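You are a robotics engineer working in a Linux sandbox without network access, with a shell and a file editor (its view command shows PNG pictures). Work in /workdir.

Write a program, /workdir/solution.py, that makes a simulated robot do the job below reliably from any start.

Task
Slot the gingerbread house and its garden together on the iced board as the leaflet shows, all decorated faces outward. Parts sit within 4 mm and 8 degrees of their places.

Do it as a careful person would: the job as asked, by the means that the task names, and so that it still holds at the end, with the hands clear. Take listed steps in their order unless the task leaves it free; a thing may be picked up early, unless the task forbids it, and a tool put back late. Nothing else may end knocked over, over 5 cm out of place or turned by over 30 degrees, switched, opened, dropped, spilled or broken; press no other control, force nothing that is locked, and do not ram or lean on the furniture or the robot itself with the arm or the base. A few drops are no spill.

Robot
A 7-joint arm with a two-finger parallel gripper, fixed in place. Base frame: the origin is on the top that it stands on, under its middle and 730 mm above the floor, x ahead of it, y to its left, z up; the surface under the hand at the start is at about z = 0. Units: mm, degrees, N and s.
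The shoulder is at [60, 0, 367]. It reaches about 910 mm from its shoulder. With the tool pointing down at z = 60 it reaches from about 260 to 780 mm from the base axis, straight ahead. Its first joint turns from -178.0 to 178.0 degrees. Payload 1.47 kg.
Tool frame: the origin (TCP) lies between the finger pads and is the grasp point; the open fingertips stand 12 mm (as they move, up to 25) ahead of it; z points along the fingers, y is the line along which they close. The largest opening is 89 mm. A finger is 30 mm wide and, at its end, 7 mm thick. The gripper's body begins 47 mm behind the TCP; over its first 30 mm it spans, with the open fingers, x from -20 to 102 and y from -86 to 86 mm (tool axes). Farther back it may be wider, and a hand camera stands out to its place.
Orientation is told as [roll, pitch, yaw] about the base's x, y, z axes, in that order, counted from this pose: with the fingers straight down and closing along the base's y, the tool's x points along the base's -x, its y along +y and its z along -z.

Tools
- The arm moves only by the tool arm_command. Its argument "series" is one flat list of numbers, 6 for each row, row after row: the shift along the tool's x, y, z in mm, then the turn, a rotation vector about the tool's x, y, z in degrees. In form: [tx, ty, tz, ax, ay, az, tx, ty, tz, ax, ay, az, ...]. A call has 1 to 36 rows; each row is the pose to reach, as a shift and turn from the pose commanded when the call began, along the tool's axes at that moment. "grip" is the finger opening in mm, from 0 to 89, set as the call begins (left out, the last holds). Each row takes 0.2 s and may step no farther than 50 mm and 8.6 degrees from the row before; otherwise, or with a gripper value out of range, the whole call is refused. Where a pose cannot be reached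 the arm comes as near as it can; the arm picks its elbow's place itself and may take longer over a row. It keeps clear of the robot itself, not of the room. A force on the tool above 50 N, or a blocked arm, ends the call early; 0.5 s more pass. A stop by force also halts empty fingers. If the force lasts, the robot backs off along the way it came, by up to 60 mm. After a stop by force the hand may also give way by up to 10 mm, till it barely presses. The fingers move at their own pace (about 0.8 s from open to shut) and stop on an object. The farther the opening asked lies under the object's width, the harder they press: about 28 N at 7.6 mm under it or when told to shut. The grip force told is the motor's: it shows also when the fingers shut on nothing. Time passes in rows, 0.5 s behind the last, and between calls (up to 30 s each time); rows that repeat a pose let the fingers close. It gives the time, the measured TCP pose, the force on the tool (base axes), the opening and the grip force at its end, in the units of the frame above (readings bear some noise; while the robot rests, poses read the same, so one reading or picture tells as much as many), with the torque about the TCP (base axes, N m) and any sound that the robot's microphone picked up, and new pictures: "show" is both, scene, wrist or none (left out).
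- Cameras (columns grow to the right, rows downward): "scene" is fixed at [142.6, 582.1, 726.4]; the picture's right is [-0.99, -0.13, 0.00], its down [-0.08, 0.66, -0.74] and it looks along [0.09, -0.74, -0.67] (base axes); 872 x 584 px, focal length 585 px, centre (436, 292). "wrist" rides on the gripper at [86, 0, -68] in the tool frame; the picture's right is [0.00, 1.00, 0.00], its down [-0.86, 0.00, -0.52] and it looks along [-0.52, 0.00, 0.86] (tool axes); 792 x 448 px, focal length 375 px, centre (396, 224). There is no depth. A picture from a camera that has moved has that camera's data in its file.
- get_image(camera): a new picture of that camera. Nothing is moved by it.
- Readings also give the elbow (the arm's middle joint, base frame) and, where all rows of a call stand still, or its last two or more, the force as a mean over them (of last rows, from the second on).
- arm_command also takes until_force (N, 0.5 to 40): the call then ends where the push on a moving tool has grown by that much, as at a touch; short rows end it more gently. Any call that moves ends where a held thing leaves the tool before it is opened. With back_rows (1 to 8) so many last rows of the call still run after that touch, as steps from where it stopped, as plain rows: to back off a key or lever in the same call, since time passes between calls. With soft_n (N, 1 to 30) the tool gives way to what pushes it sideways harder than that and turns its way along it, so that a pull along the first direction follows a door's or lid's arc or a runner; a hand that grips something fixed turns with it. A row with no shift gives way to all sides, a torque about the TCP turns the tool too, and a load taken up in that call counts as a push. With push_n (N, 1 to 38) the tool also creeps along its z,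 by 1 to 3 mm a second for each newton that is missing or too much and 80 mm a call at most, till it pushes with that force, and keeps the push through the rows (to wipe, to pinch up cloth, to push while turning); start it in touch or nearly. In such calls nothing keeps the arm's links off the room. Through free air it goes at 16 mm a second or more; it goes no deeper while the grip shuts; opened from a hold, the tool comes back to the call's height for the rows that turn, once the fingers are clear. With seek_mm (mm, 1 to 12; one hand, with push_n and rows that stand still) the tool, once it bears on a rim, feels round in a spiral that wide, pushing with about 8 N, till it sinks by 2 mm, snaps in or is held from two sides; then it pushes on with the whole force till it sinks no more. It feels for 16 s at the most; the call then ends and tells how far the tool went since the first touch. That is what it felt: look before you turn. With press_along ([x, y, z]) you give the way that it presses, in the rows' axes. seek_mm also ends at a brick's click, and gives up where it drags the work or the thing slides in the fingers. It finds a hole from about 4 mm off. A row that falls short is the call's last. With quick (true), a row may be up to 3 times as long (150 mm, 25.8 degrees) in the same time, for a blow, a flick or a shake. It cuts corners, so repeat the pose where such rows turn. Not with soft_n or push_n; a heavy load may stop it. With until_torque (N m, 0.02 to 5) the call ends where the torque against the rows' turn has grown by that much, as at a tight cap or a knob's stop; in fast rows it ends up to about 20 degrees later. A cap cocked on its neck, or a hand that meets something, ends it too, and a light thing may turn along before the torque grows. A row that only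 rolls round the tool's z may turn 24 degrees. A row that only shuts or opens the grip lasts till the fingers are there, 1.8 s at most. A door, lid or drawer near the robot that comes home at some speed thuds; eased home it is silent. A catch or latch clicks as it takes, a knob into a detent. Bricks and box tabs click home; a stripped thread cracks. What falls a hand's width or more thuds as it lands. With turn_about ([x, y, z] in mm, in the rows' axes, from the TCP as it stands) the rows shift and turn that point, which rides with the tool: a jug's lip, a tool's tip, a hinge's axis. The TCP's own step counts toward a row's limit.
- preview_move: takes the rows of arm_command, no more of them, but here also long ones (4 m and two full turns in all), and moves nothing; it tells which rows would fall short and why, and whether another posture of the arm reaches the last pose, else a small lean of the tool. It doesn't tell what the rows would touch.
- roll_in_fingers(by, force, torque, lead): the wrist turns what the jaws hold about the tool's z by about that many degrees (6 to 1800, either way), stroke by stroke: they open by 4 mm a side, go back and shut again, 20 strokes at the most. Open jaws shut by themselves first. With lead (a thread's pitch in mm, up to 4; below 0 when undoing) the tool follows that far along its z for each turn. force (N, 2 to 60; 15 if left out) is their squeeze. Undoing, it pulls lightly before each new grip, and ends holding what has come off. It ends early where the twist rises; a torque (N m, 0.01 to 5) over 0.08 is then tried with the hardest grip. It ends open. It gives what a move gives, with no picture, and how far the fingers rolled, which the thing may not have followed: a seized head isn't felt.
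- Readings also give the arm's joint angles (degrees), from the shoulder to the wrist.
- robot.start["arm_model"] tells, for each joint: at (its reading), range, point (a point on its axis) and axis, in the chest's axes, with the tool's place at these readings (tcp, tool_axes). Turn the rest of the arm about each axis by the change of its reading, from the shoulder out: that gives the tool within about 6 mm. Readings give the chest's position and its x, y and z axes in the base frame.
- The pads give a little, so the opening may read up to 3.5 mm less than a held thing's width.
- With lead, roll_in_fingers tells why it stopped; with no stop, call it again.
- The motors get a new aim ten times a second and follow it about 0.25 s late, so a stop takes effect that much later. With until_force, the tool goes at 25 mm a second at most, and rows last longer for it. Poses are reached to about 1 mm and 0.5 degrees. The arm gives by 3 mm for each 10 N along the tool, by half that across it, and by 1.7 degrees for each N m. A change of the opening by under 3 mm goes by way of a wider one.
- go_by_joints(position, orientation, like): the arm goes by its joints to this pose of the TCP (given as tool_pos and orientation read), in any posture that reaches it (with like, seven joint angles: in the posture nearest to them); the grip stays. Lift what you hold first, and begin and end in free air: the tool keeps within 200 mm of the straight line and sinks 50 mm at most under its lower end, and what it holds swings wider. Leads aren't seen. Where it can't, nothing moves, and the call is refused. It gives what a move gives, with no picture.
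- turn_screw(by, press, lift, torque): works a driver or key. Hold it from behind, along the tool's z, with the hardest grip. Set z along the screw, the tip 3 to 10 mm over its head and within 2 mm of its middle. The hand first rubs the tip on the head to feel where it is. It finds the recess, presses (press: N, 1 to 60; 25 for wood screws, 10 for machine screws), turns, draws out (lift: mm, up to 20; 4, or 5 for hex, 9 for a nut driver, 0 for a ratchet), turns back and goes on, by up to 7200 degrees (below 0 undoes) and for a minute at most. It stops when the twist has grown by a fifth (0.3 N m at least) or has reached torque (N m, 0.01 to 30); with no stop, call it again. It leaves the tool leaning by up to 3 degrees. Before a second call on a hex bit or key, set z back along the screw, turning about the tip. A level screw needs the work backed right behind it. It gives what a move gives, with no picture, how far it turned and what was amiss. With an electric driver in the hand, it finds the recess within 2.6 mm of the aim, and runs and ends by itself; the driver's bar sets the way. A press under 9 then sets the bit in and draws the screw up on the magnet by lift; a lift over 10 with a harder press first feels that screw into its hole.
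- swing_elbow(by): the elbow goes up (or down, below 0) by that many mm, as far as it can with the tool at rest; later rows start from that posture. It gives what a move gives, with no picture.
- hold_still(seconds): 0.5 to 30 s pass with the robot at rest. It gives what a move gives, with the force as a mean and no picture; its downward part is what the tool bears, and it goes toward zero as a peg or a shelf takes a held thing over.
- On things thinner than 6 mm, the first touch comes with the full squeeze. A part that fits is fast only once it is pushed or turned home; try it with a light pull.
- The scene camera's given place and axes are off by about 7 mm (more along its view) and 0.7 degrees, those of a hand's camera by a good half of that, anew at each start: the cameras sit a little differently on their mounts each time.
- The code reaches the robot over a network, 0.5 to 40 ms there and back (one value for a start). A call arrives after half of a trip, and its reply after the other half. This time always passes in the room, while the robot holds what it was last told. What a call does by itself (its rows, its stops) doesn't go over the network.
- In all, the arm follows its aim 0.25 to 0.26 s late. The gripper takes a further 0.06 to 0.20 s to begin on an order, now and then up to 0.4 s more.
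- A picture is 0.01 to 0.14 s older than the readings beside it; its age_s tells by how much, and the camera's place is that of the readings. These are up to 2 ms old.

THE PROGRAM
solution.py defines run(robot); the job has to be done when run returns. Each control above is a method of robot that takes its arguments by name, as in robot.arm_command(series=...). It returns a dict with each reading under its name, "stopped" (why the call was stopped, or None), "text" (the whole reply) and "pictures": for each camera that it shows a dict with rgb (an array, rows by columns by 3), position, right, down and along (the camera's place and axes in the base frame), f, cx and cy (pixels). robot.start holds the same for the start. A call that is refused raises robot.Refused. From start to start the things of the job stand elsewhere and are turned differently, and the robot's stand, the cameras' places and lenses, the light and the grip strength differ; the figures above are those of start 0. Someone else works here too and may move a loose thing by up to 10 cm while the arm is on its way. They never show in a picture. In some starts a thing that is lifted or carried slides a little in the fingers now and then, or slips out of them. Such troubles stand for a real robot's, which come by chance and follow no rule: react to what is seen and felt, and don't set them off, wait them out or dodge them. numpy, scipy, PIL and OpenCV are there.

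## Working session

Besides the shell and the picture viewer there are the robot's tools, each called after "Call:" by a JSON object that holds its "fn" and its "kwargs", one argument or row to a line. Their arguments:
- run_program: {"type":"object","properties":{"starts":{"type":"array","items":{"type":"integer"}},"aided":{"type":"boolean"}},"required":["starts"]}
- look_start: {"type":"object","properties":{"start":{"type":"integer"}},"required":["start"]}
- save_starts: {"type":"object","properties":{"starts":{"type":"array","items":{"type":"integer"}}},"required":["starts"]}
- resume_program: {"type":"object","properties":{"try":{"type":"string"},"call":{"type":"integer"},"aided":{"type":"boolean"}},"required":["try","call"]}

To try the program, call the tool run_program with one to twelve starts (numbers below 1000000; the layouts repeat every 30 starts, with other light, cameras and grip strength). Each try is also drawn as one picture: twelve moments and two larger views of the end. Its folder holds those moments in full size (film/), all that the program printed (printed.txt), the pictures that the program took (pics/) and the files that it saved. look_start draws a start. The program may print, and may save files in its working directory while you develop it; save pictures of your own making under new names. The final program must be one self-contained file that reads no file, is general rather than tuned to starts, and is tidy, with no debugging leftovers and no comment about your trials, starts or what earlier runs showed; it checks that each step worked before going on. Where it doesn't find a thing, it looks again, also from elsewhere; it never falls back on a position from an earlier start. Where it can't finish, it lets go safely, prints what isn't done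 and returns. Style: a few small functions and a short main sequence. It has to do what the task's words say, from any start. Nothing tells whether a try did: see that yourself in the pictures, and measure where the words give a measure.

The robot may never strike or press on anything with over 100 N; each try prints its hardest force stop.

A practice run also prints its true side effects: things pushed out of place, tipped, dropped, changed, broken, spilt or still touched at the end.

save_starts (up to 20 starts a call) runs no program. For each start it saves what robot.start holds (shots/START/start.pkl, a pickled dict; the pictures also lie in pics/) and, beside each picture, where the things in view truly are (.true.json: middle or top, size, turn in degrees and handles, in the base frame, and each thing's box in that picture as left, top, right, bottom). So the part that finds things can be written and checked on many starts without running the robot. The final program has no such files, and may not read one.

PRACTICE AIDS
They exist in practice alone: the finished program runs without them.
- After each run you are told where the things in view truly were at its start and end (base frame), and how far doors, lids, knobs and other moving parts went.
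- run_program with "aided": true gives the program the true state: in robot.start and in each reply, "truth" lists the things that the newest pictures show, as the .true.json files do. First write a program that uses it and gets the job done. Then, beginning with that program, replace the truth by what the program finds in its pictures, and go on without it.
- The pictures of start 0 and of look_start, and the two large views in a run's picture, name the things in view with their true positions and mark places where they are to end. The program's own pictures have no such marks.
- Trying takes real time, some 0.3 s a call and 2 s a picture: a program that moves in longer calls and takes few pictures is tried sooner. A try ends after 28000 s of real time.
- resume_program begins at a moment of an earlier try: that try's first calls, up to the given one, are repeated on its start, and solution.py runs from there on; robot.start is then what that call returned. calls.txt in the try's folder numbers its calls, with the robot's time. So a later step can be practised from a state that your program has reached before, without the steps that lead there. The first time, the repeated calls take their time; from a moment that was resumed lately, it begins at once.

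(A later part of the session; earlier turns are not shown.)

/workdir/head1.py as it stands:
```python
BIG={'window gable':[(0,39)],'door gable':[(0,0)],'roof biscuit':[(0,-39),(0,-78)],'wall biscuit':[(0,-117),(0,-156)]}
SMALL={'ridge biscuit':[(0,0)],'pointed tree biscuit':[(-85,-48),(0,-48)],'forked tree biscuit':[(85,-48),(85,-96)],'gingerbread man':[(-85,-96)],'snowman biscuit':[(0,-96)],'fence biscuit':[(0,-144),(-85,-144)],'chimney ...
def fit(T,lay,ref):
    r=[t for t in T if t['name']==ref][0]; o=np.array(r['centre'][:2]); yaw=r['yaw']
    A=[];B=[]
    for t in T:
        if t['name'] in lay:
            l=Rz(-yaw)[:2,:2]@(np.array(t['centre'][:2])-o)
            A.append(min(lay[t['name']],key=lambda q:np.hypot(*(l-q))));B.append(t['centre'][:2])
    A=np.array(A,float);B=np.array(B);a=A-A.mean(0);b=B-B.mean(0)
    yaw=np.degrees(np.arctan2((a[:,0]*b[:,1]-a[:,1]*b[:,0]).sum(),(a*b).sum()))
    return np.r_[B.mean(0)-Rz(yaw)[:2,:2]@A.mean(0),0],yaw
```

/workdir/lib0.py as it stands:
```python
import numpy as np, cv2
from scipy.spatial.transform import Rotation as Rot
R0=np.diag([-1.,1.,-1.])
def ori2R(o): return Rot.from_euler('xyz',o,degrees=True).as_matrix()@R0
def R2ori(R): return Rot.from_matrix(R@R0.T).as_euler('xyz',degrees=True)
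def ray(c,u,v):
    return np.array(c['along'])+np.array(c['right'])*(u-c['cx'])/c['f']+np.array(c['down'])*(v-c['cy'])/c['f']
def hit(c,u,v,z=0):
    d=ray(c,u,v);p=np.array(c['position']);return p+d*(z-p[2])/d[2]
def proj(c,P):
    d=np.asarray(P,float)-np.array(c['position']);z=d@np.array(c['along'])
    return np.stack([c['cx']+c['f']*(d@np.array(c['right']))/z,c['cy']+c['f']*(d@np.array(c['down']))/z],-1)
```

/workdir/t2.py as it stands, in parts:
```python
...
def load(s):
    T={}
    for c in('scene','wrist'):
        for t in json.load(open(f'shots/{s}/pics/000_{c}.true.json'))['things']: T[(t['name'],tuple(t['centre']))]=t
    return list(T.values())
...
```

View /workdir/v/m.png

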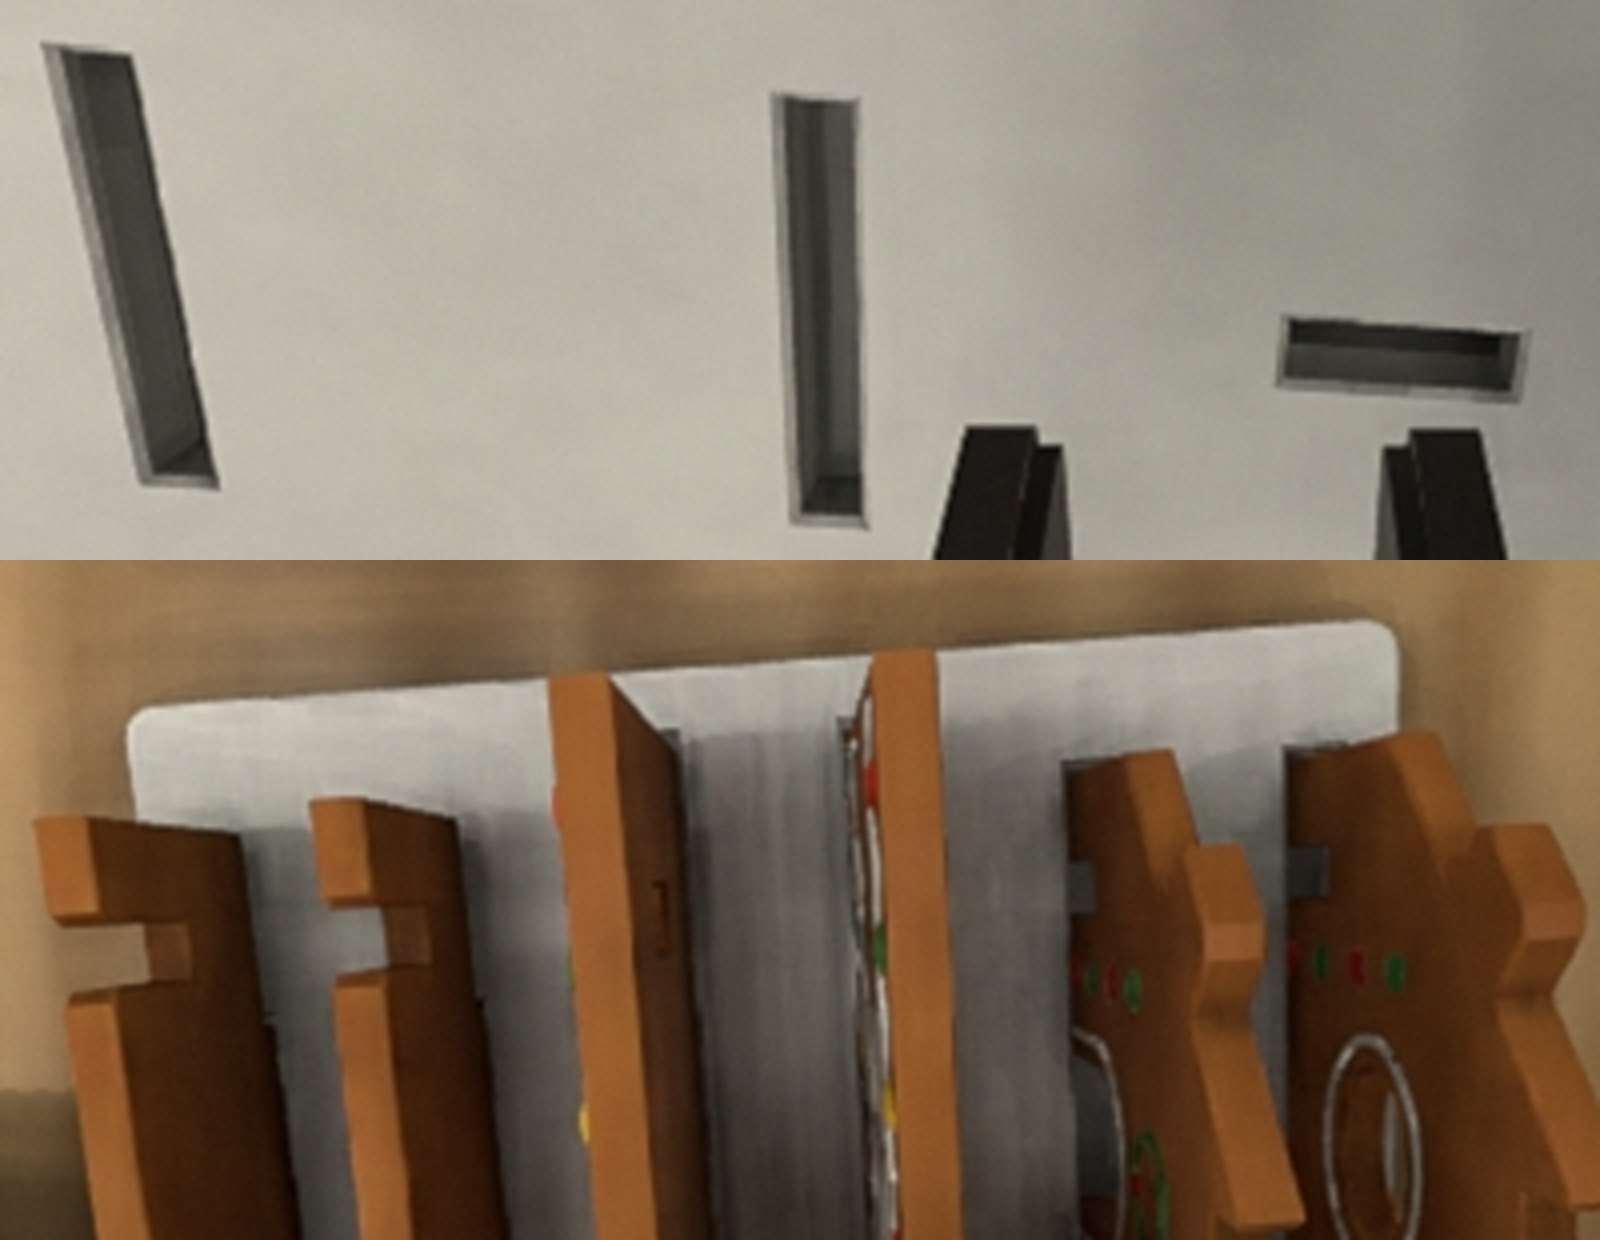

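```bash
cd /workdir && python3 - <<'E'
import pickle,cv2,numpy as np
L=pickle.load(open('runs/005_start0/log.pkl','rb'))
def crop(i,x,y,w=200,h=110): return cv2.resize(L[i]['pictures']['wrist']['rgb'][y:y+h,x:x+w,::-1],None,fx=4,fy=4,interpolation=cv2.INTER_CUBIC)
M=pickle.load(open('runs/007_start7/log.pkl','rb'))
print([ (m['tool_pos'],list(m['pictures'])) for m in M])
r1=np.hstack([crop(7,380,50),crop(3,170,40)]); r2=np.hstack([crop(3,470,300),crop(0,450,0)])
r3=np.hstack([crop(6,450,230),crop(2,200,250)])
cv2.imwrite('v/m.png',np.clip(np.vstack([r1,r2,r3])*1.5,0,255).astype(np.uint8))
E
```

```text
[([287.6, 227.2, 417.5], ['wrist']), ([382.6, -2.0, 418.0], ['wrist']), ([287.4, -226.3, 417.2], ['wrist'])]
```

View /workdir/v/m.png

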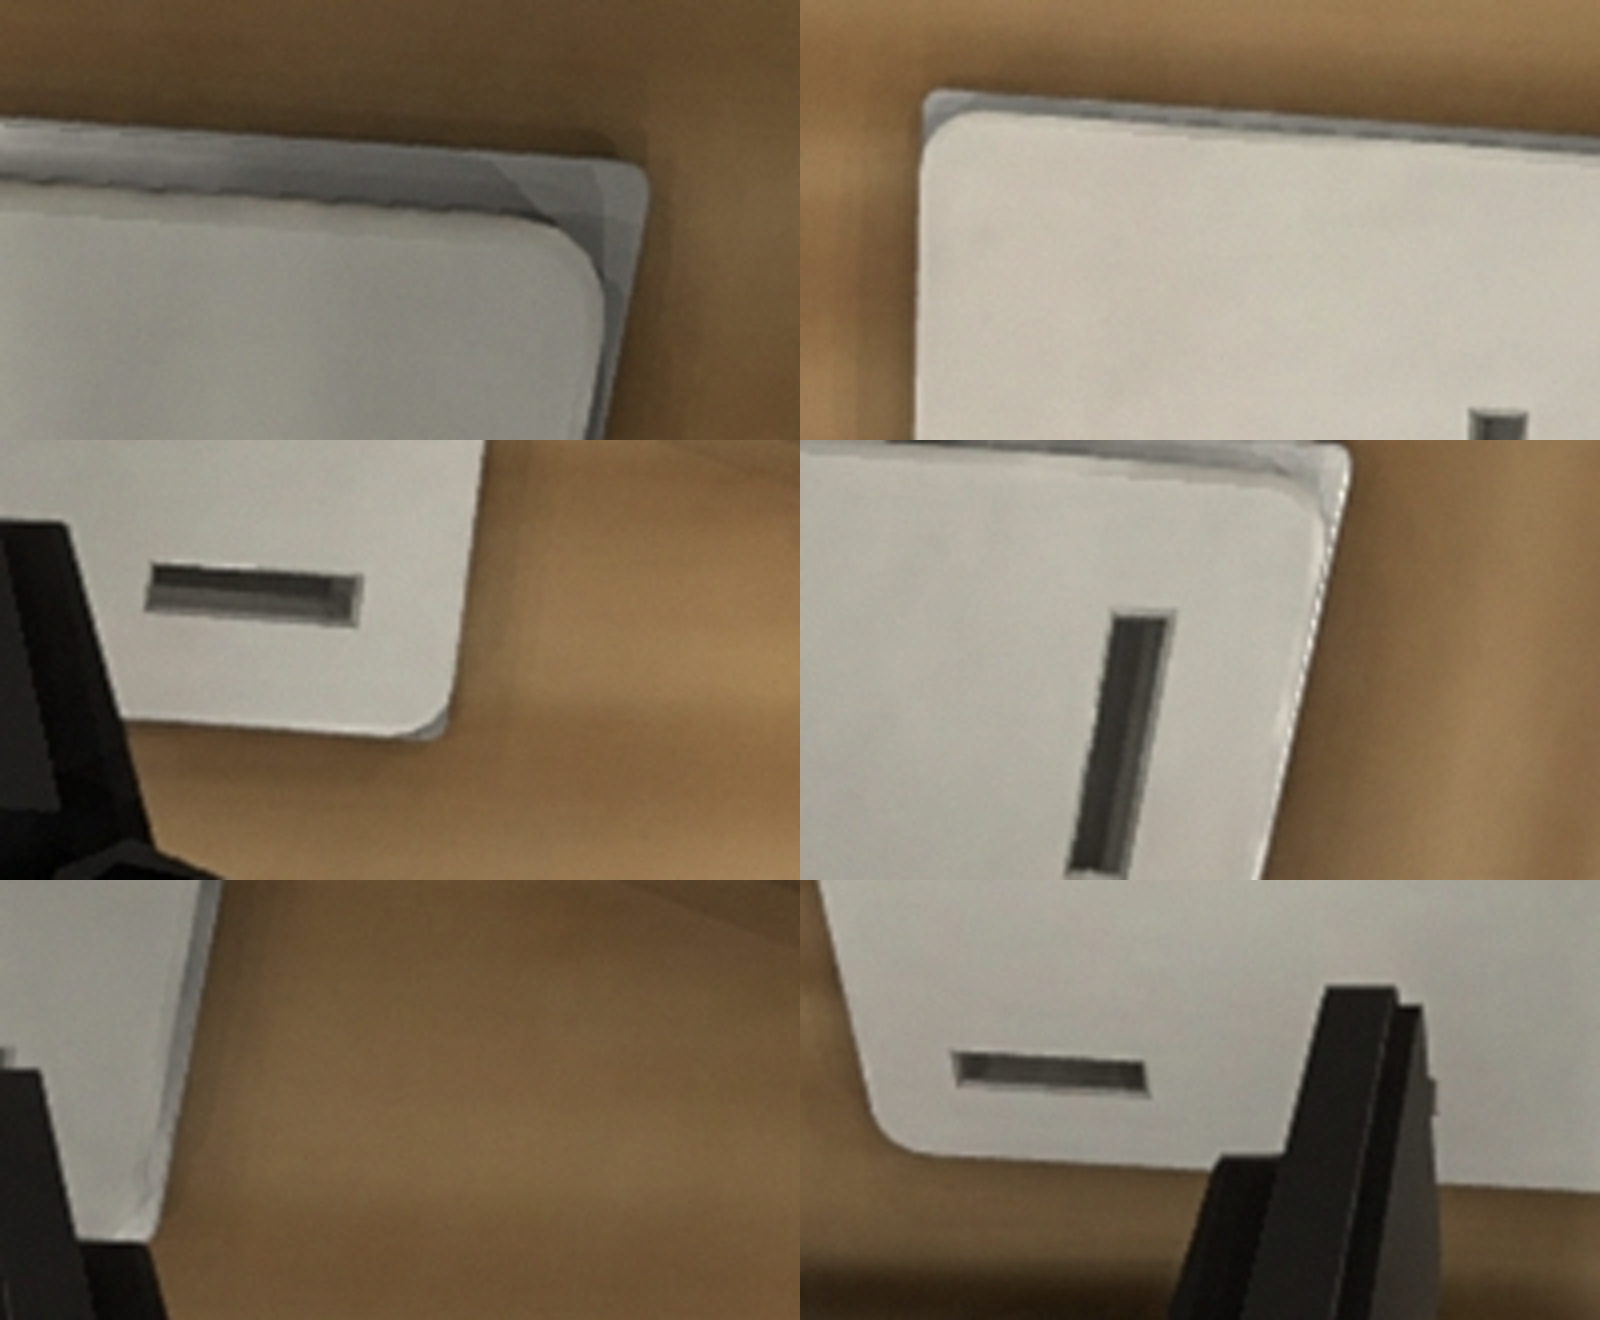

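```bash
cd /workdir && python3 - <<'E'
import pickle,cv2,numpy as np
L=pickle.load(open('runs/008_start17/log.pkl','rb'))+pickle.load(open('runs/009_start17/log.pkl','rb'))
print([(i,l['tag'],list(l['pictures'])[0][0]) for i,l in enumerate(L)])
H=[l for l in L if l['tag'] and 'held' in l['tag'] and 'wrist' in l['pictures'] and 7<l['grip']<9]
ims=[]
for l in H[:12]:
    im=l['pictures']['wrist']['rgb'][:,266:526,::-1].copy(); cv2.putText(im,l['tag'][:14],(2,14),0,.5,(0,255,255),1); ims.append(im)
while len(ims)<12: ims.append(ims[0]*0)
cv2.imwrite('v/m.png',np.clip(np.vstack([np.hstack(ims[:6]),np.hstack(ims[6:])])*1.3,0,255).astype(np.uint8))
E
cat t3.py
```

```text
[(0, 'board', 'w'), (1, 'board', 'w'), (2, 'board', 'w'), (3, 'board', 'w'), (4, 'wall biscuit above', 'w'), (5, 'wall biscuit held', 'w'), (6, 'wall biscuit', 's'), (7, 'roof biscuit above', 'w'), (8, 'roof biscuit held', 'w'), (9, 'roof biscuit', 's'), (10, 'door gable above', 'w'), (11, 'door gable held', 'w'), (12, 'door gable', 's'), (13, 'window gable above', 'w'), (14, 'window gable held', 'w'), (15, 'window gable', 's'), (16, 'ridge biscuit above', 'w'), (17, 'ridge biscuit held', 'w'), (18, 'ridge biscuit', 's'), (19, 'pointed tree biscuit above', 'w'), (20, 'pointed tree biscuit held', 'w'), (21, 'pointed tree biscuit', 's'), (22, 'forked tree biscuit above', 'w'), (23, 'forked tree biscuit held', 'w'), (24, 'forked tree biscuit', 's'), (25, 'gingerbread man above', 'w'), (26, 'gingerbread man held', 'w'), (27, 'gingerbread man', 's'), (28, 'snowman biscuit above', 'w'), (29, 'snowman biscuit held', 'w'), (30, 'snowman biscuit', 's'), (31, 'fence biscuit above', 'w'), (32, 'fence biscuit held', 'w'), (33, 'fence biscuit', 's'), (34, 'chimney biscuit above', 'w'), (35, 'chimney biscuit held', 'w'),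 (36, 'chimney biscuit', 's'), (37, 'wall biscuit gripped', 'w'), (38, 'wall biscuit held', 'w'), (39, 'wall biscuit', 's'), (40, 'wall biscuit shown', 'w'), (41, 'roof biscuit gripped', 'w'), (42, 'roof biscuit held', 'w'), (43, 'roof biscuit', 's'), (44, 'roof biscuit shown', 'w'), (45, 'door gable gripped', 'w'), (46, 'door gable held', 'w'), (47, 'door gable', 's'), (48, 'door gable shown', 'w'), (49, 'small', 'w'), (50, 'small', 'w'), (51, 'small', 'w')]
import pickle,cv2,numpy as np,sys
from lib0 import *
L=pickle.load(open(sys.argv[1]+'/log.pkl','rb'))
out=[]
for l in L:
    if 'scene' not in l['pictures'] or l['grip']<5: continue
    c=l['pictures']['scene'];R=ori2R(l['orientation']);p=np.array(l['tool_pos'])
    n=R[:,1]*np.sign(R[:,1]@(np.array(c['position'])-p))
    w=105 if l['tag'].split()[0] in('window','door','roof','wall','ridge') else 55
    s=4; a,b=np.meshgrid(np.arange(-w*s,w*s)/s,np.arange(-30*s,130*s)/s)
    P=p+a[...,None]*R[:,0]+b[...,None]*R[:,2]+4*n
    uv=proj(c,P).astype(np.float32)
    im=cv2.remap(c['rgb'][:,:,::-1].copy(),uv[...,0],uv[...,1],cv2.INTER_CUBIC)
    im=(255*(im/255.)**.6).astype(np.uint8)
    for k in range(-w+5,w,10):
        cv2.putText(im,str(k),((k+w)*s-10,10),0,.35,(0,255,255))
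        for j in range(-20,130,10): cv2.circle(im,((k+w)*s,(j+30)*s),1,(255,0,0),-1);cv2.putText(im,str(j),(0,(j+30)*s+4),0,.35,(0,255,255))
    out.append(im)
rows=[];cur=[]
for im in out:
    if sum(i.shape[1] for i in cur)+im.shape[1]>1780: rows.append(cur);cur=[]
    cur.append(im)
rows.append(cur)
cv2.imwrite('v/a.png',np.vstack([np.pad(np.hstack(r),((0,0),(0,1780-sum(i.shape[1] for i in r)),(0,0))) for r in rows]))
```

View /workdir/v/m.png

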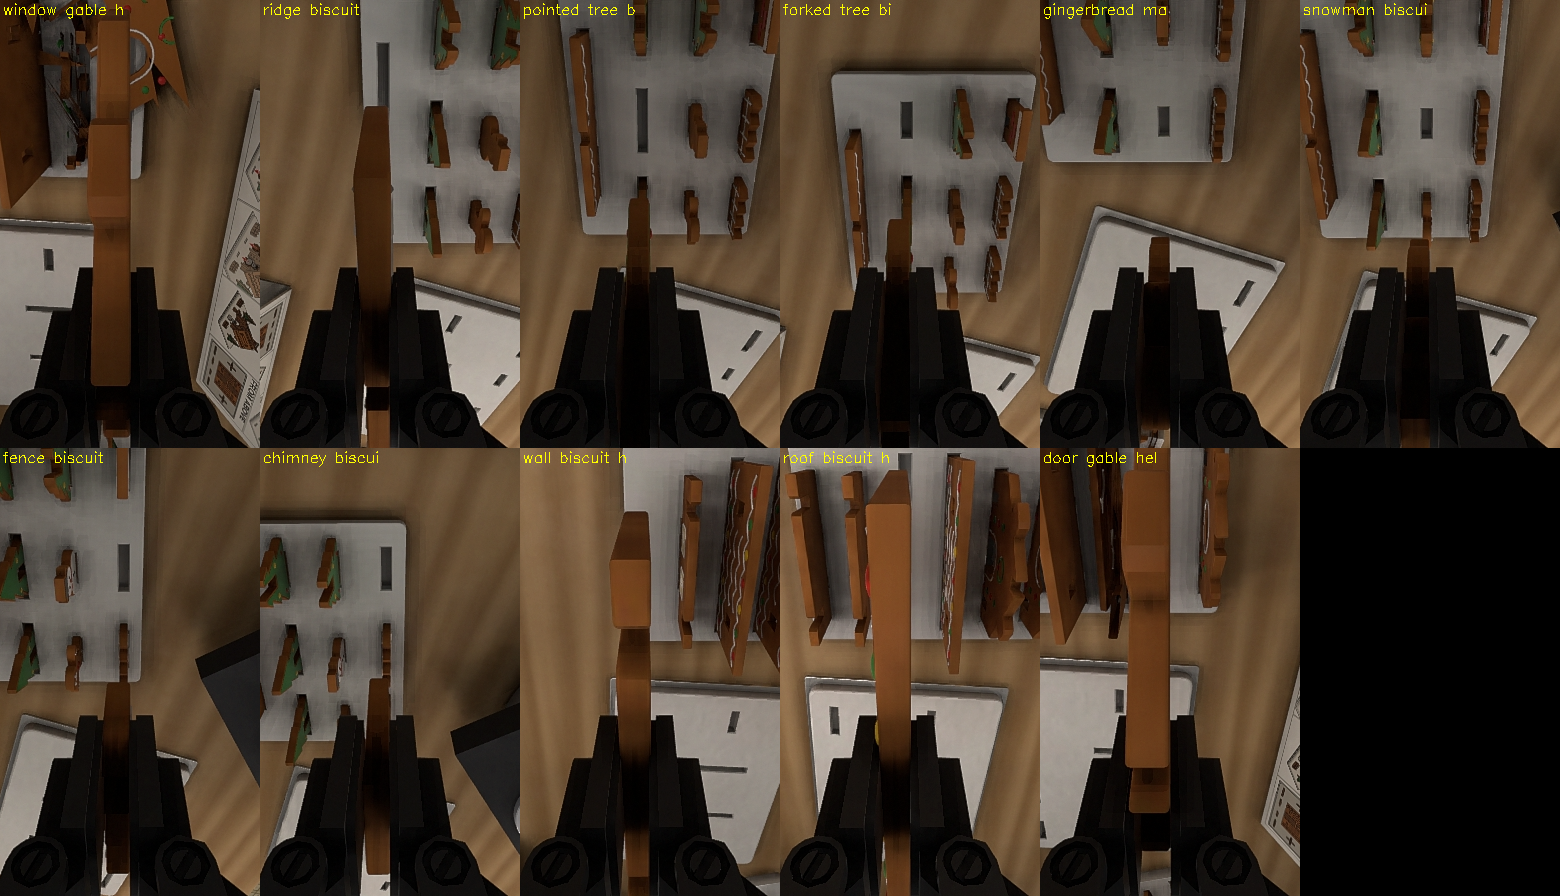

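```bash
cd /workdir && python3 t3.py runs/008_start17 && cp v/a.png v/a8.png && python3 t3.py runs/009_start17 && python3 -c "
import cv2;print(cv2.imread('v/a8.png').shape,cv2.imread('v/a.png').shape)"
```

```text
(1920, 1780, 3) (1280, 1780, 3)
```

View /workdir/v/a8.png

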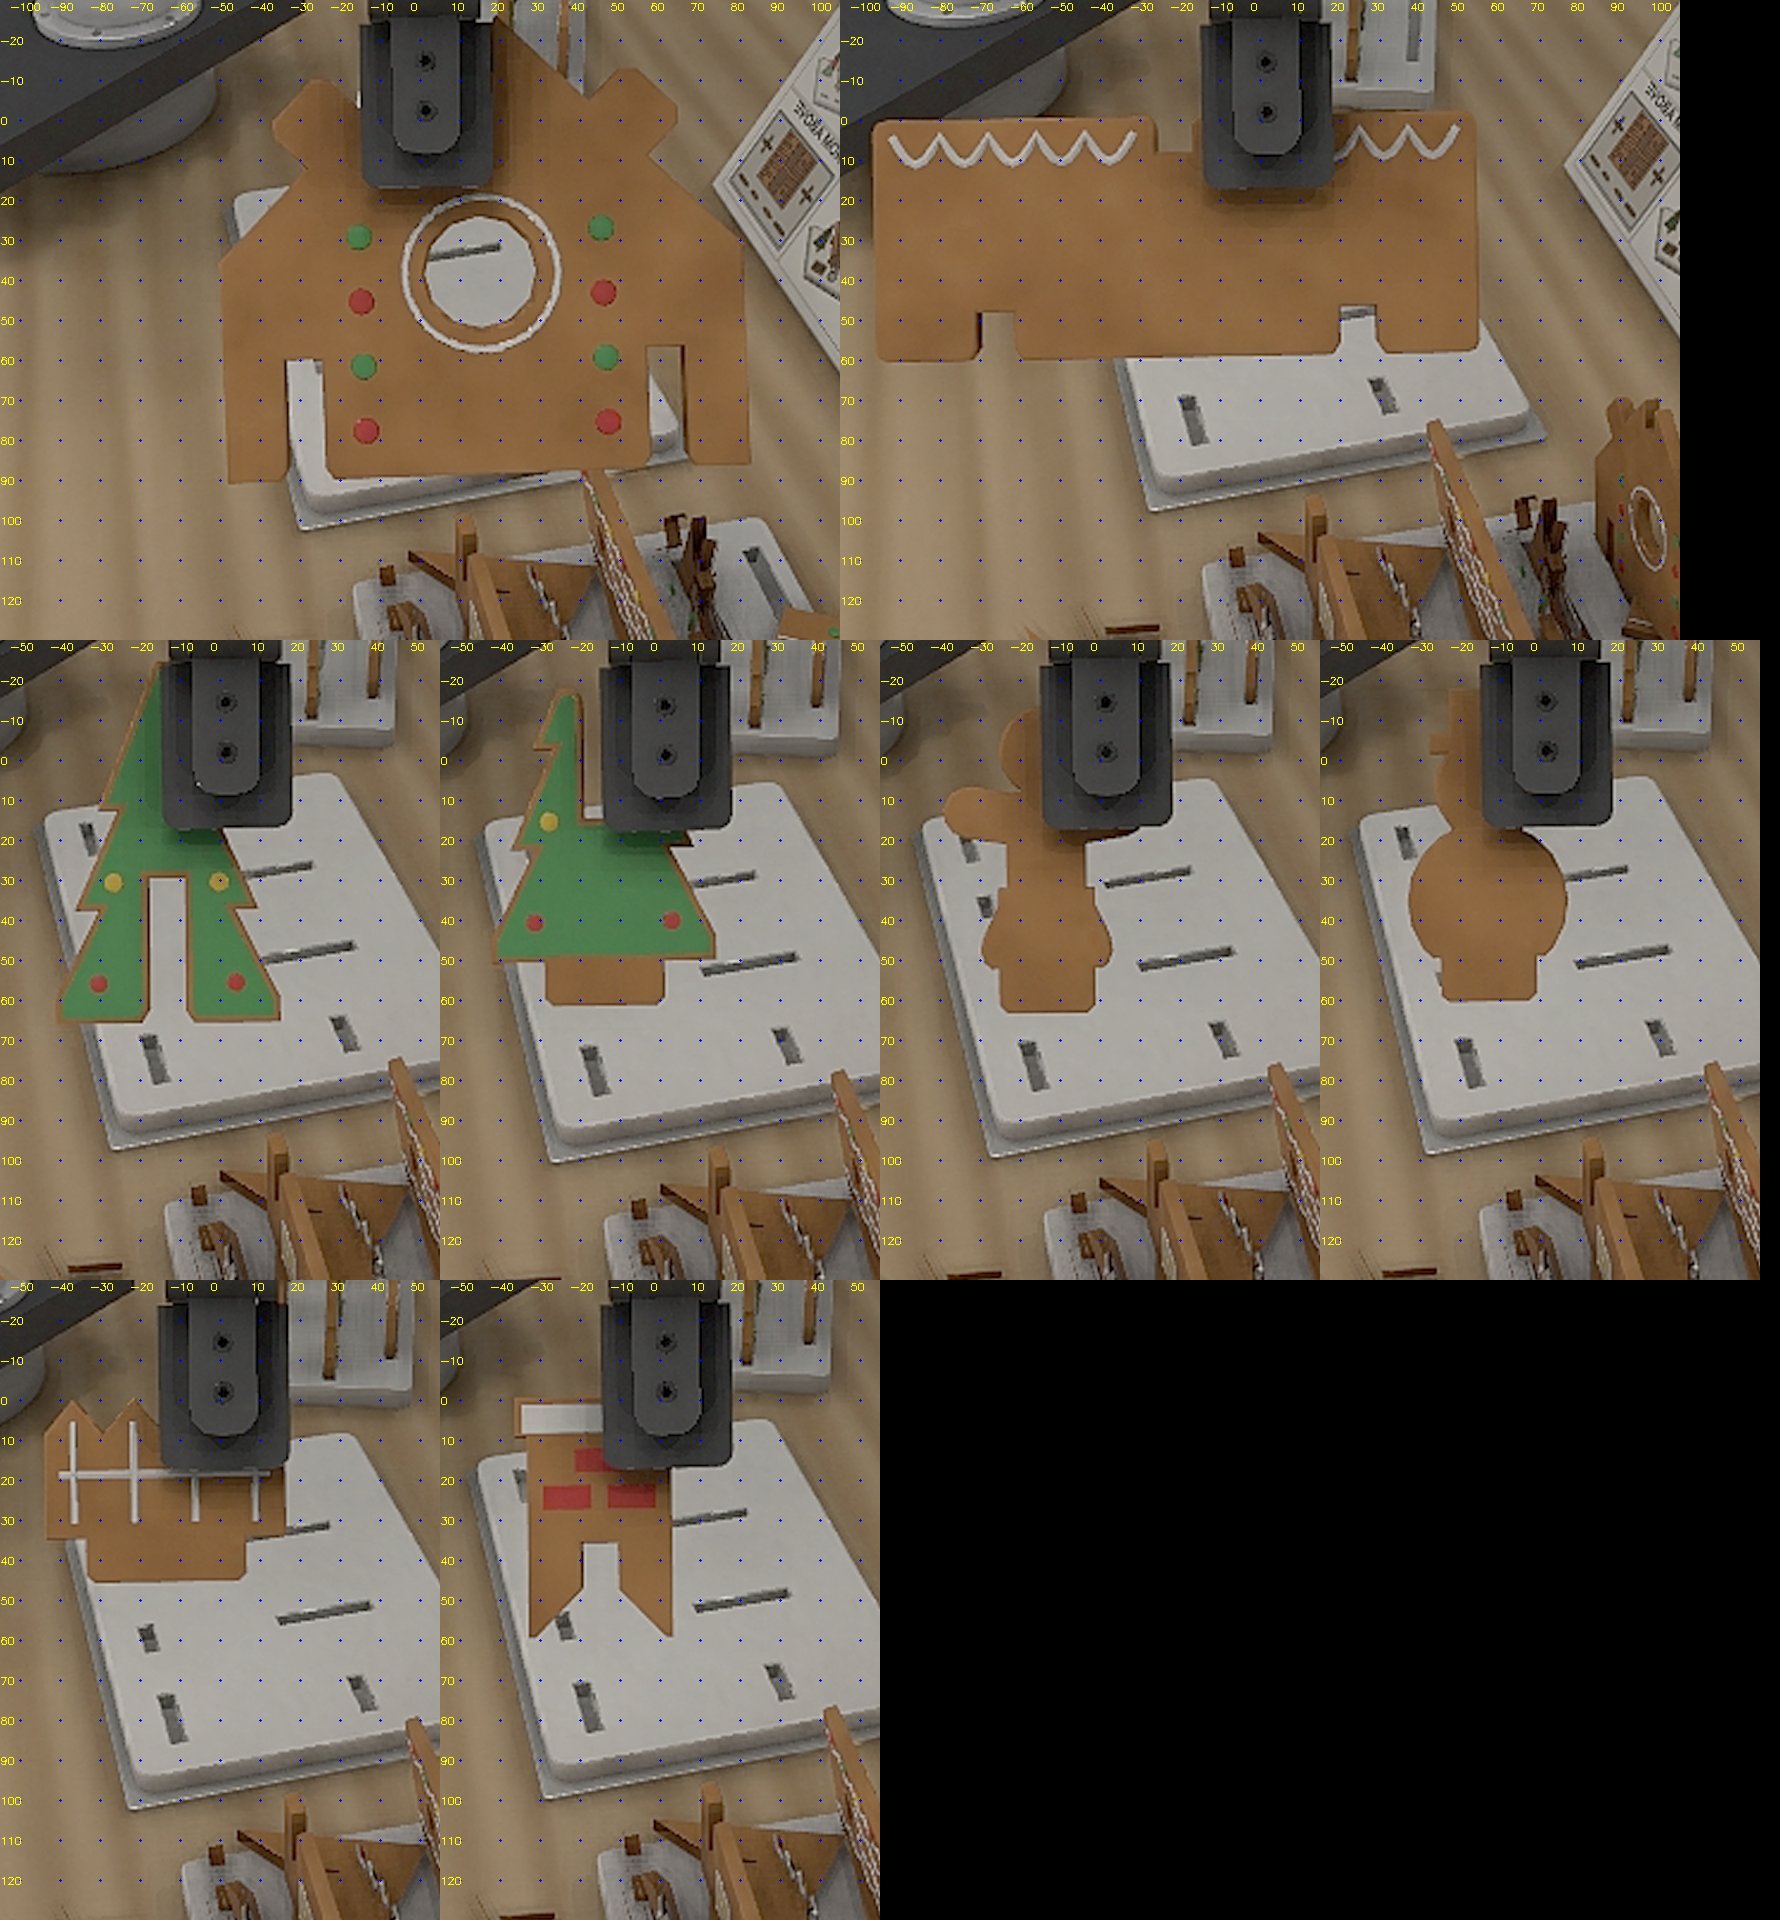

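```bash
cd /workdir && python3 - <<'E'
import pickle,cv2,numpy as np
ims=[]
src=[pickle.load(open(f'runs/007_start{s}/log.pkl','rb'))[i]['pictures']['wrist']['rgb'] for s,i in ((0,1),(7,0),(9,1))]
src+=[cv2.imread(f'shots/{s}/pics/000_wrist.png')[:,:,::-1] for s in (3,12,22)]
for im in src:
    f=im.astype(np.float32); w=np.log((f[...,0]+6)/(f[...,2]+6))
    h,e=np.histogram(w,np.arange(-.6,2.2,.05)); print(round(e[h.argmax()],2),im.mean((0,1)).round(), ' '.join('%d'%(np.log2(x+1)) for x in h))
    ims.append(np.hstack([im[:,:,::-1],cv2.applyColorMap(np.clip((w+.4)*110,0,255).astype(np.uint8),cv2.COLORMAP_TURBO)]))
cv2.imwrite('v/m.png',cv2.resize(np.hstack([np.vstack(ims[:3]),np.vstack(ims[3:])]),None,fx=.6,fy=.6,interpolation=cv2.INTER_AREA))
E
```

```text
0.1 [82. 70. 56.] 0 0 0 0 0 0 0 0 0 3 8 12 11 15 16 14 13 11 11 11 11 11 12 15 15 15 12 10 10 10 10 10 10 11 10 10 10 10 9 8 7 7 6 5 5 4 4 4 3 3 2 1 1 0 0
-0.2 [75. 76. 72.] 4 5 7 9 11 13 13 15 16 13 12 11 12 13 11 11 13 16 15 13 10 10 10 10 10 10 11 11 11 10 10 10 9 9 7 7 7 6 5 4 4 3 3 3 2 0 1 1 0 0 0 0 0 0 0
0.15 [93. 76. 59.] 0 0 0 0 0 0 0 0 0 0 0 1 3 11 13 16 14 13 12 13 14 13 12 12 15 15 15 13 10 9 9 9 9 9 9 9 9 9 8 8 8 7 7 7 6 5 4 3 3 3 3 2 2 1 0
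0.05 [79. 71. 60.] 0 0 0 0 0 0 0 1 1 5 9 14 14 16 14 11 10 10 11 11 11 12 15 15 14 11 9 9 10 9 9 8 7 7 6 6 6 5 5 4 4 4 3 3 2 2 1 1 0 0 0 0 0 0 0
0.1 [73. 65. 54.] 0 0 0 0 0 0 0 0 0 4 5 14 14 13 16 14 11 10 10 11 11 11 11 15 15 15 12 9 9 9 9 9 8 7 6 5 4 3 2 1 1 0 0 0 0 0 0 0 0 0 0 0 0 0 0
-0.05 [76. 72. 63.] 0 0 0 1 1 1 4 6 8 13 15 16 15 12 10 10 10 11 11 11 14 16 15 13 9 9 8 8 9 9 8 7 7 7 6 6 5 5 4 4 4 3 3 3 2 2 3 1 2 2 1 0 0 0 0
```

View /workdir/v/m.png

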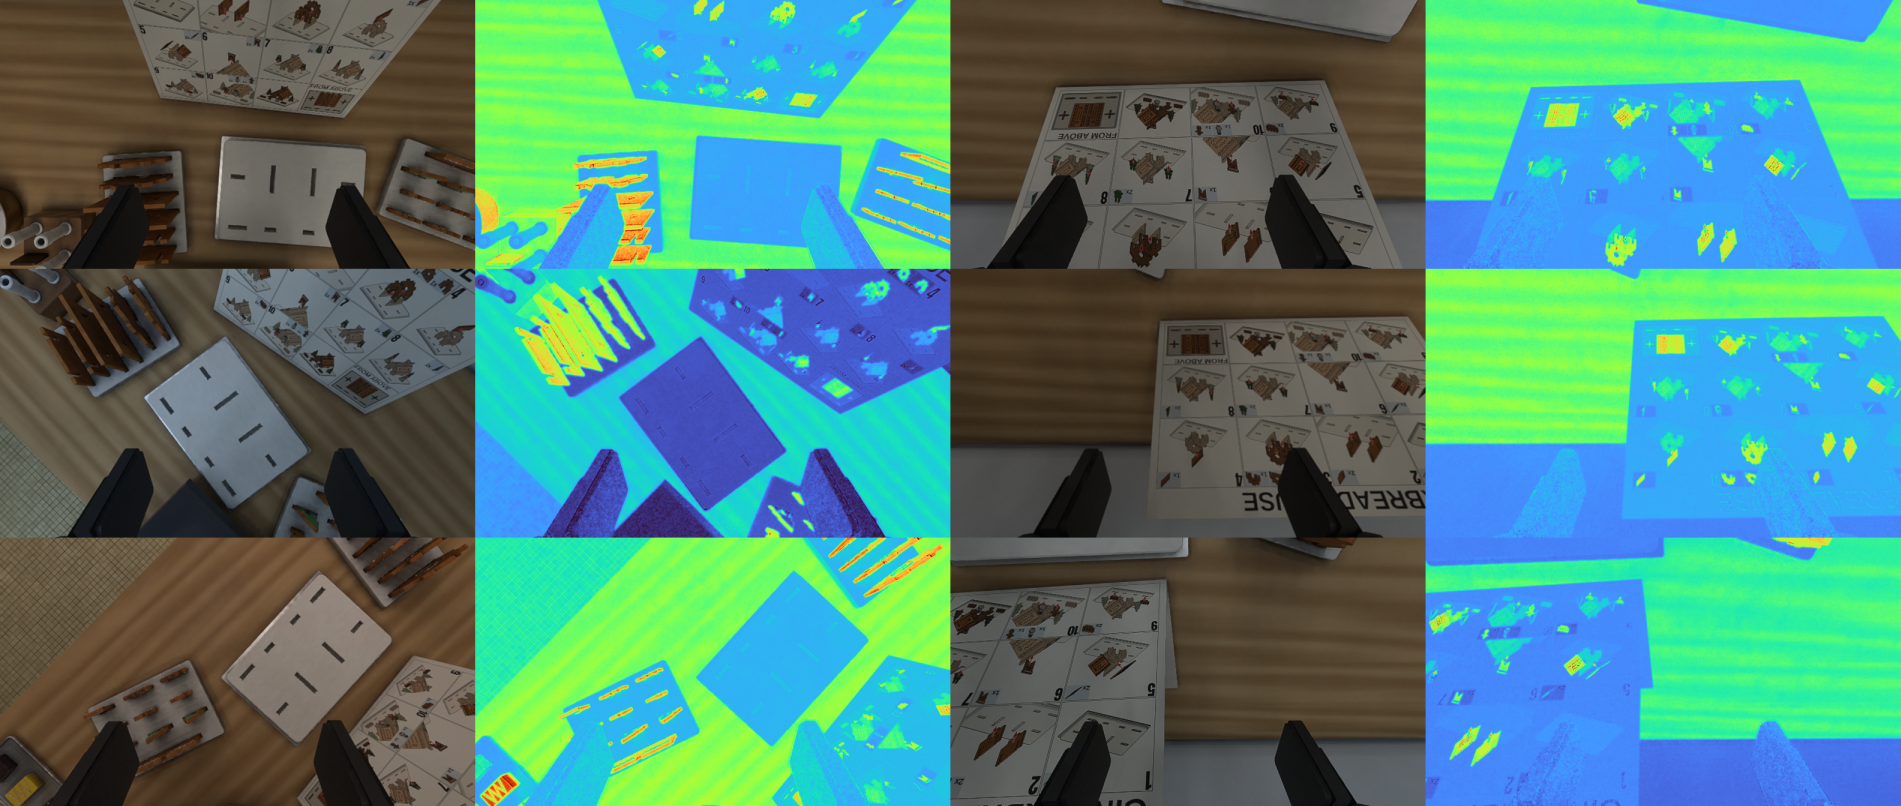

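```bash
mkdir -p /workdir/src && cd /workdir/src && cat > a_model.py <<'E'
"""Slots the gingerbread house and its garden together on the iced board.

Lengths are in mm and angles in degrees. A pose is a 4 x 4 matrix.
"""
from dataclasses import dataclass

import cv2
import numpy as np
from scipy.optimize import least_squares
from scipy.spatial.transform import Rotation

inv = np.linalg.inv
norm = np.linalg.norm


# ---------------------------------------------------------------- geometry

def pose(x=0.0, y=0.0, z=0.0, roll=0.0, pitch=0.0, yaw=0.0):
    m = np.eye(4)
    m[:3, :3] = Rotation.from_euler("xyz", [roll, pitch, yaw], degrees=True).as_matrix()
    m[:3, 3] = x, y, z
    return m


def apply(m, points):
    return np.asarray(points, float) @ m[:3, :3].T + m[:3, 3]


def to_twist(m):
    """Shift and rotation vector of a pose."""
    return np.r_[m[:3, 3], Rotation.from_matrix(m[:3, :3]).as_rotvec(degrees=True)]


def from_twist(twist):
    m = np.eye(4)
    m[:3, :3] = Rotation.from_rotvec(twist[3:], degrees=True).as_matrix()
    m[:3, 3] = twist[:3]
    return m


def shifted(m, shift):
    """The pose moved along the base axes."""
    return pose(*shift) @ m


def heading(vector):
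    return np.degrees(np.arctan2(vector[1], vector[0]))


# ---------------------------------------------------------------- the kit

GREY, WOOD, BISCUIT, UNKNOWN = range(4)
THICKNESS = 8.0
BOARD_TOP, RACK_TOP = 19.0, 18.0


def mirrored(*half):
    return np.array(list(half) + [(-x, z) for x, z in reversed(half)], float)


def tab(half_width):
    return (half_width - 1.5, 0), (half_width, 1.5), (half_width, 11)


def notches(depth):
    return (39.3, 0), (40.8, 1.5), (40.8, depth), (49.8, depth), (49.8, 1.5), (51.3, 0)


# A biscuit's frame: x across it, z up from its lowest point, the decorated face toward -y.
WALL = mirrored(*tab(30), (65, 11), (65, 71), (51.3, 71), (49.8, 69.5), (49.8, 41), (40.8, 41),
                (40.8, 69.5), (39.3, 71))
GABLE = mirrored(*notches(30), (65, 0), (65, 55), (43, 77), (50, 84.5), (50, 88), (38.5, 99.5),
                 (35, 99.5), (28, 92), (6, 114), (4.5, 112.5), (4.5, 102))
RIDGE = mirrored(*notches(12), (75, 0), (75, 60), (6, 60), (4.5, 58.5), (4.5, 52))
ROOF = mirrored((75, 0), (75, 100))
CHIMNEY = mirrored((4.5, 24), (4.5, 12.5), (17, 0), (18, 0), (18, 51), (21, 51), (21, 60))
FORKED = mirrored(*tab(15), (28, 11), (28, 15), (16, 39.5), (22.5, 39.5), (22.5, 41), (12, 64),
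                  (17, 64), (17, 66), (11.5, 78), (9, 79), (6, 79), (4.5, 77.5), (4.5, 45.5))
POINTED = mirrored((4.5, 36), (4.5, 1.5), (6, 0), (28, 0), (28, 4), (16, 28.5), (22.5, 28.5),
                   (22.5, 30), (12, 53), (16.5, 53), (16.5, 55), (2, 90))
FENCE = mirrored(*tab(20), (30, 11), (30, 37), (23, 46), (15.3, 37), (7.6, 46), (0.1, 37))
MAN = mirrored(*tab(12), (15, 12), (16.5, 17), (15, 23), (12, 27), (12, 31), (10, 31), (10, 42),
               (20, 44), (25, 47), (25.5, 51), (23, 55), (17, 56.5), (7, 56), (10, 59),
               (11.5, 65), (10, 71), (6, 75), (2, 76))
SNOWMAN = mirrored(*tab(12), (14, 11), (18, 17), (20, 24), (18, 33), (14, 39), (9, 43), (12, 48),
                   (13, 54), (11, 60), (10, 62), (14.5, 62), (14.5, 66), (9.5, 66), (9.5, 78))
E
cat > c_arm.py <<'E'


# ---------------------------------------------------------------- the arm

SHOULDER = np.array([60.0, 0.0, 367.0])
FINGERS_DOWN = pose(pitch=180)


def tool_pose(reply):
    return pose(*reply["tool_pos"], *reply["orientation"]) @ FINGERS_DOWN


def around_base(azimuth, radius, z, yaw=180.0, pitch=0.0):
    """A tool pose given about the arm's first axis; at yaw 180 the camera is on the outside."""
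    return (pose(*SHOULDER[:2], yaw=azimuth) @ pose(radius, 0, z, pitch=pitch, yaw=yaw)
            @ FINGERS_DOWN)


def polar(tool):
    """Azimuth, radius, height and yaw of a tool pose, as around_base takes them."""
    offset = tool[:3, 3] - SHOULDER
    azimuth = heading(offset)
    return azimuth, norm(offset[:2]), tool[2, 3], (heading(tool[:3, 1]) - 90 - azimuth) % 360


def line(start, end, step):
    """Poses along the straight way from start (left out) to end."""
    twist = to_twist(inv(start) @ end)
    count = int(max(1, np.ceil(norm(twist[:3]) / step), np.ceil(norm(twist[3:]) / 7)))
    return [start @ from_twist(twist * (i + 1) / count) for i in range(count)]


class Arm:
    def __init__(self, robot):
        self.robot = robot
        self.note(robot.start)

    def note(self, reply):
        self.reply, self.at = reply, tool_pose(reply)
        return reply

    def follow(self, path, **options):
        """Runs along the poses; tells whether it got through without a stop."""
        for first in range(0, len(path), 36):
            rows = [to_twist(inv(self.at) @ p) for p in path[first:first + 36]]
            if self.note(self.robot.arm_command(series=np.ravel(rows).tolist(), **options))["stopped"]:
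                return False
        return True

    def move(self, target, step=30.0, **options):
        return self.follow(line(self.at, target, step) + [target] * 2, **options)

    def swing_to(self, target):
        azimuth, _, _, yaw = polar(target)
        angles = Rotation.from_matrix((target @ FINGERS_DOWN)[:3, :3]).as_euler("xyz", degrees=True)
        self.note(self.robot.go_by_joints(position=target[:3, 3].tolist(), orientation=angles.tolist(),
                                          like=[azimuth, 0, 0, 120, 0, 60, 180 - yaw]))

    def grip(self, opening):
        return self.note(self.robot.arm_command(series=[0.0] * 6, grip=opening))
E
cat > collect.py <<'E'
import pickle
def run(robot):
    arm=Arm(robot); L=[]; T={}
    def snap(tag,cam='wrist'):
        arm.note(robot.hold_still(seconds=.5))
        r=robot.get_image(camera=cam); L.append(dict(tag=tag,pic=r['pictures'][cam],at=arm.at,grip=arm.reply['grip_width'],q=arm.reply['joint angles']))
        for t in r['truth']: T[(t['name'],tuple(t['centre']))]=t
    for t in robot.start['truth']: T[(t['name'],tuple(t['centre']))]=t
    z0=arm.at[2,3]
    if z0<400: arm.move(shifted(arm.at,[0,0,400-z0]))
    az0=polar(arm.at)[0]
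    for az in sorted((-55,0,55),key=lambda a:a*np.sign(-az0)):
        arm.swing_to(around_base(az,346,445,pitch=22)); snap('survey')
    TT=list(T.values()); b=[t for t in TT if t['name']=='iced board'][0]
    F={'board':pose(*b['centre'][:2],yaw=b['yaw'])}
    for k,lay,ref in (('big',BIG,'door gable'),('small',SMALL,'ridge biscuit')):
        o,yaw=fit(TT,lay,ref); F[k]=pose(*o,yaw=yaw)
    az,r,_,_=polar(F['board']); r=max(r,270)
    for yaw,rr,z,p in ((90,r,270,15),(180,r+10,250,15),(270,r,270,15)):
        arm.swing_to(around_base(az,rr,330,yaw,p)); arm.move(around_base(az,rr,z,yaw,p)); snap('cal'); arm.move(around_base(az,rr,330,yaw,p))
    arm.grip(14)
    if polar(F['board'])[1]>300:
        arm.swing_to(around_base(az,r,330))
        for x,y in ((-110,-80),(-110,40),(0,40),(0,-80),(110,-80),(110,40)):
            arm.move(F['board']@pose(x,y-90,130,pitch=25,yaw=270)@FINGERS_DOWN); snap('close')
        arm.move(shifted(arm.at,[0,0,200]))
    for k,x,y,z in (('big',0,-117,185),('big',0,0,185),('small',0,0,160),('small',0,-96,160)):
        for s in (0,180):
            t=F[k]@pose(x,y,z,yaw=s)@FINGERS_DOWN
            if polar(t)[1]<230 or not 15<polar(t)[3]<345: continue
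            arm.swing_to(shifted(t,[0,0,330-z])); arm.move(t); snap(k); arm.move(shifted(t,[0,0,330-z]))
    pickle.dump((L,F,TT),open('log.pkl','wb')); print('start z',z0,len(L))
E
cd .. && (cat src/a_model.py src/c_arm.py; sed -n '1,6p' head0.py | grep -v pitched; cat head1.py src/collect.py) > solution.py && python3 -c "import solution"
```

```text
(no output)
```

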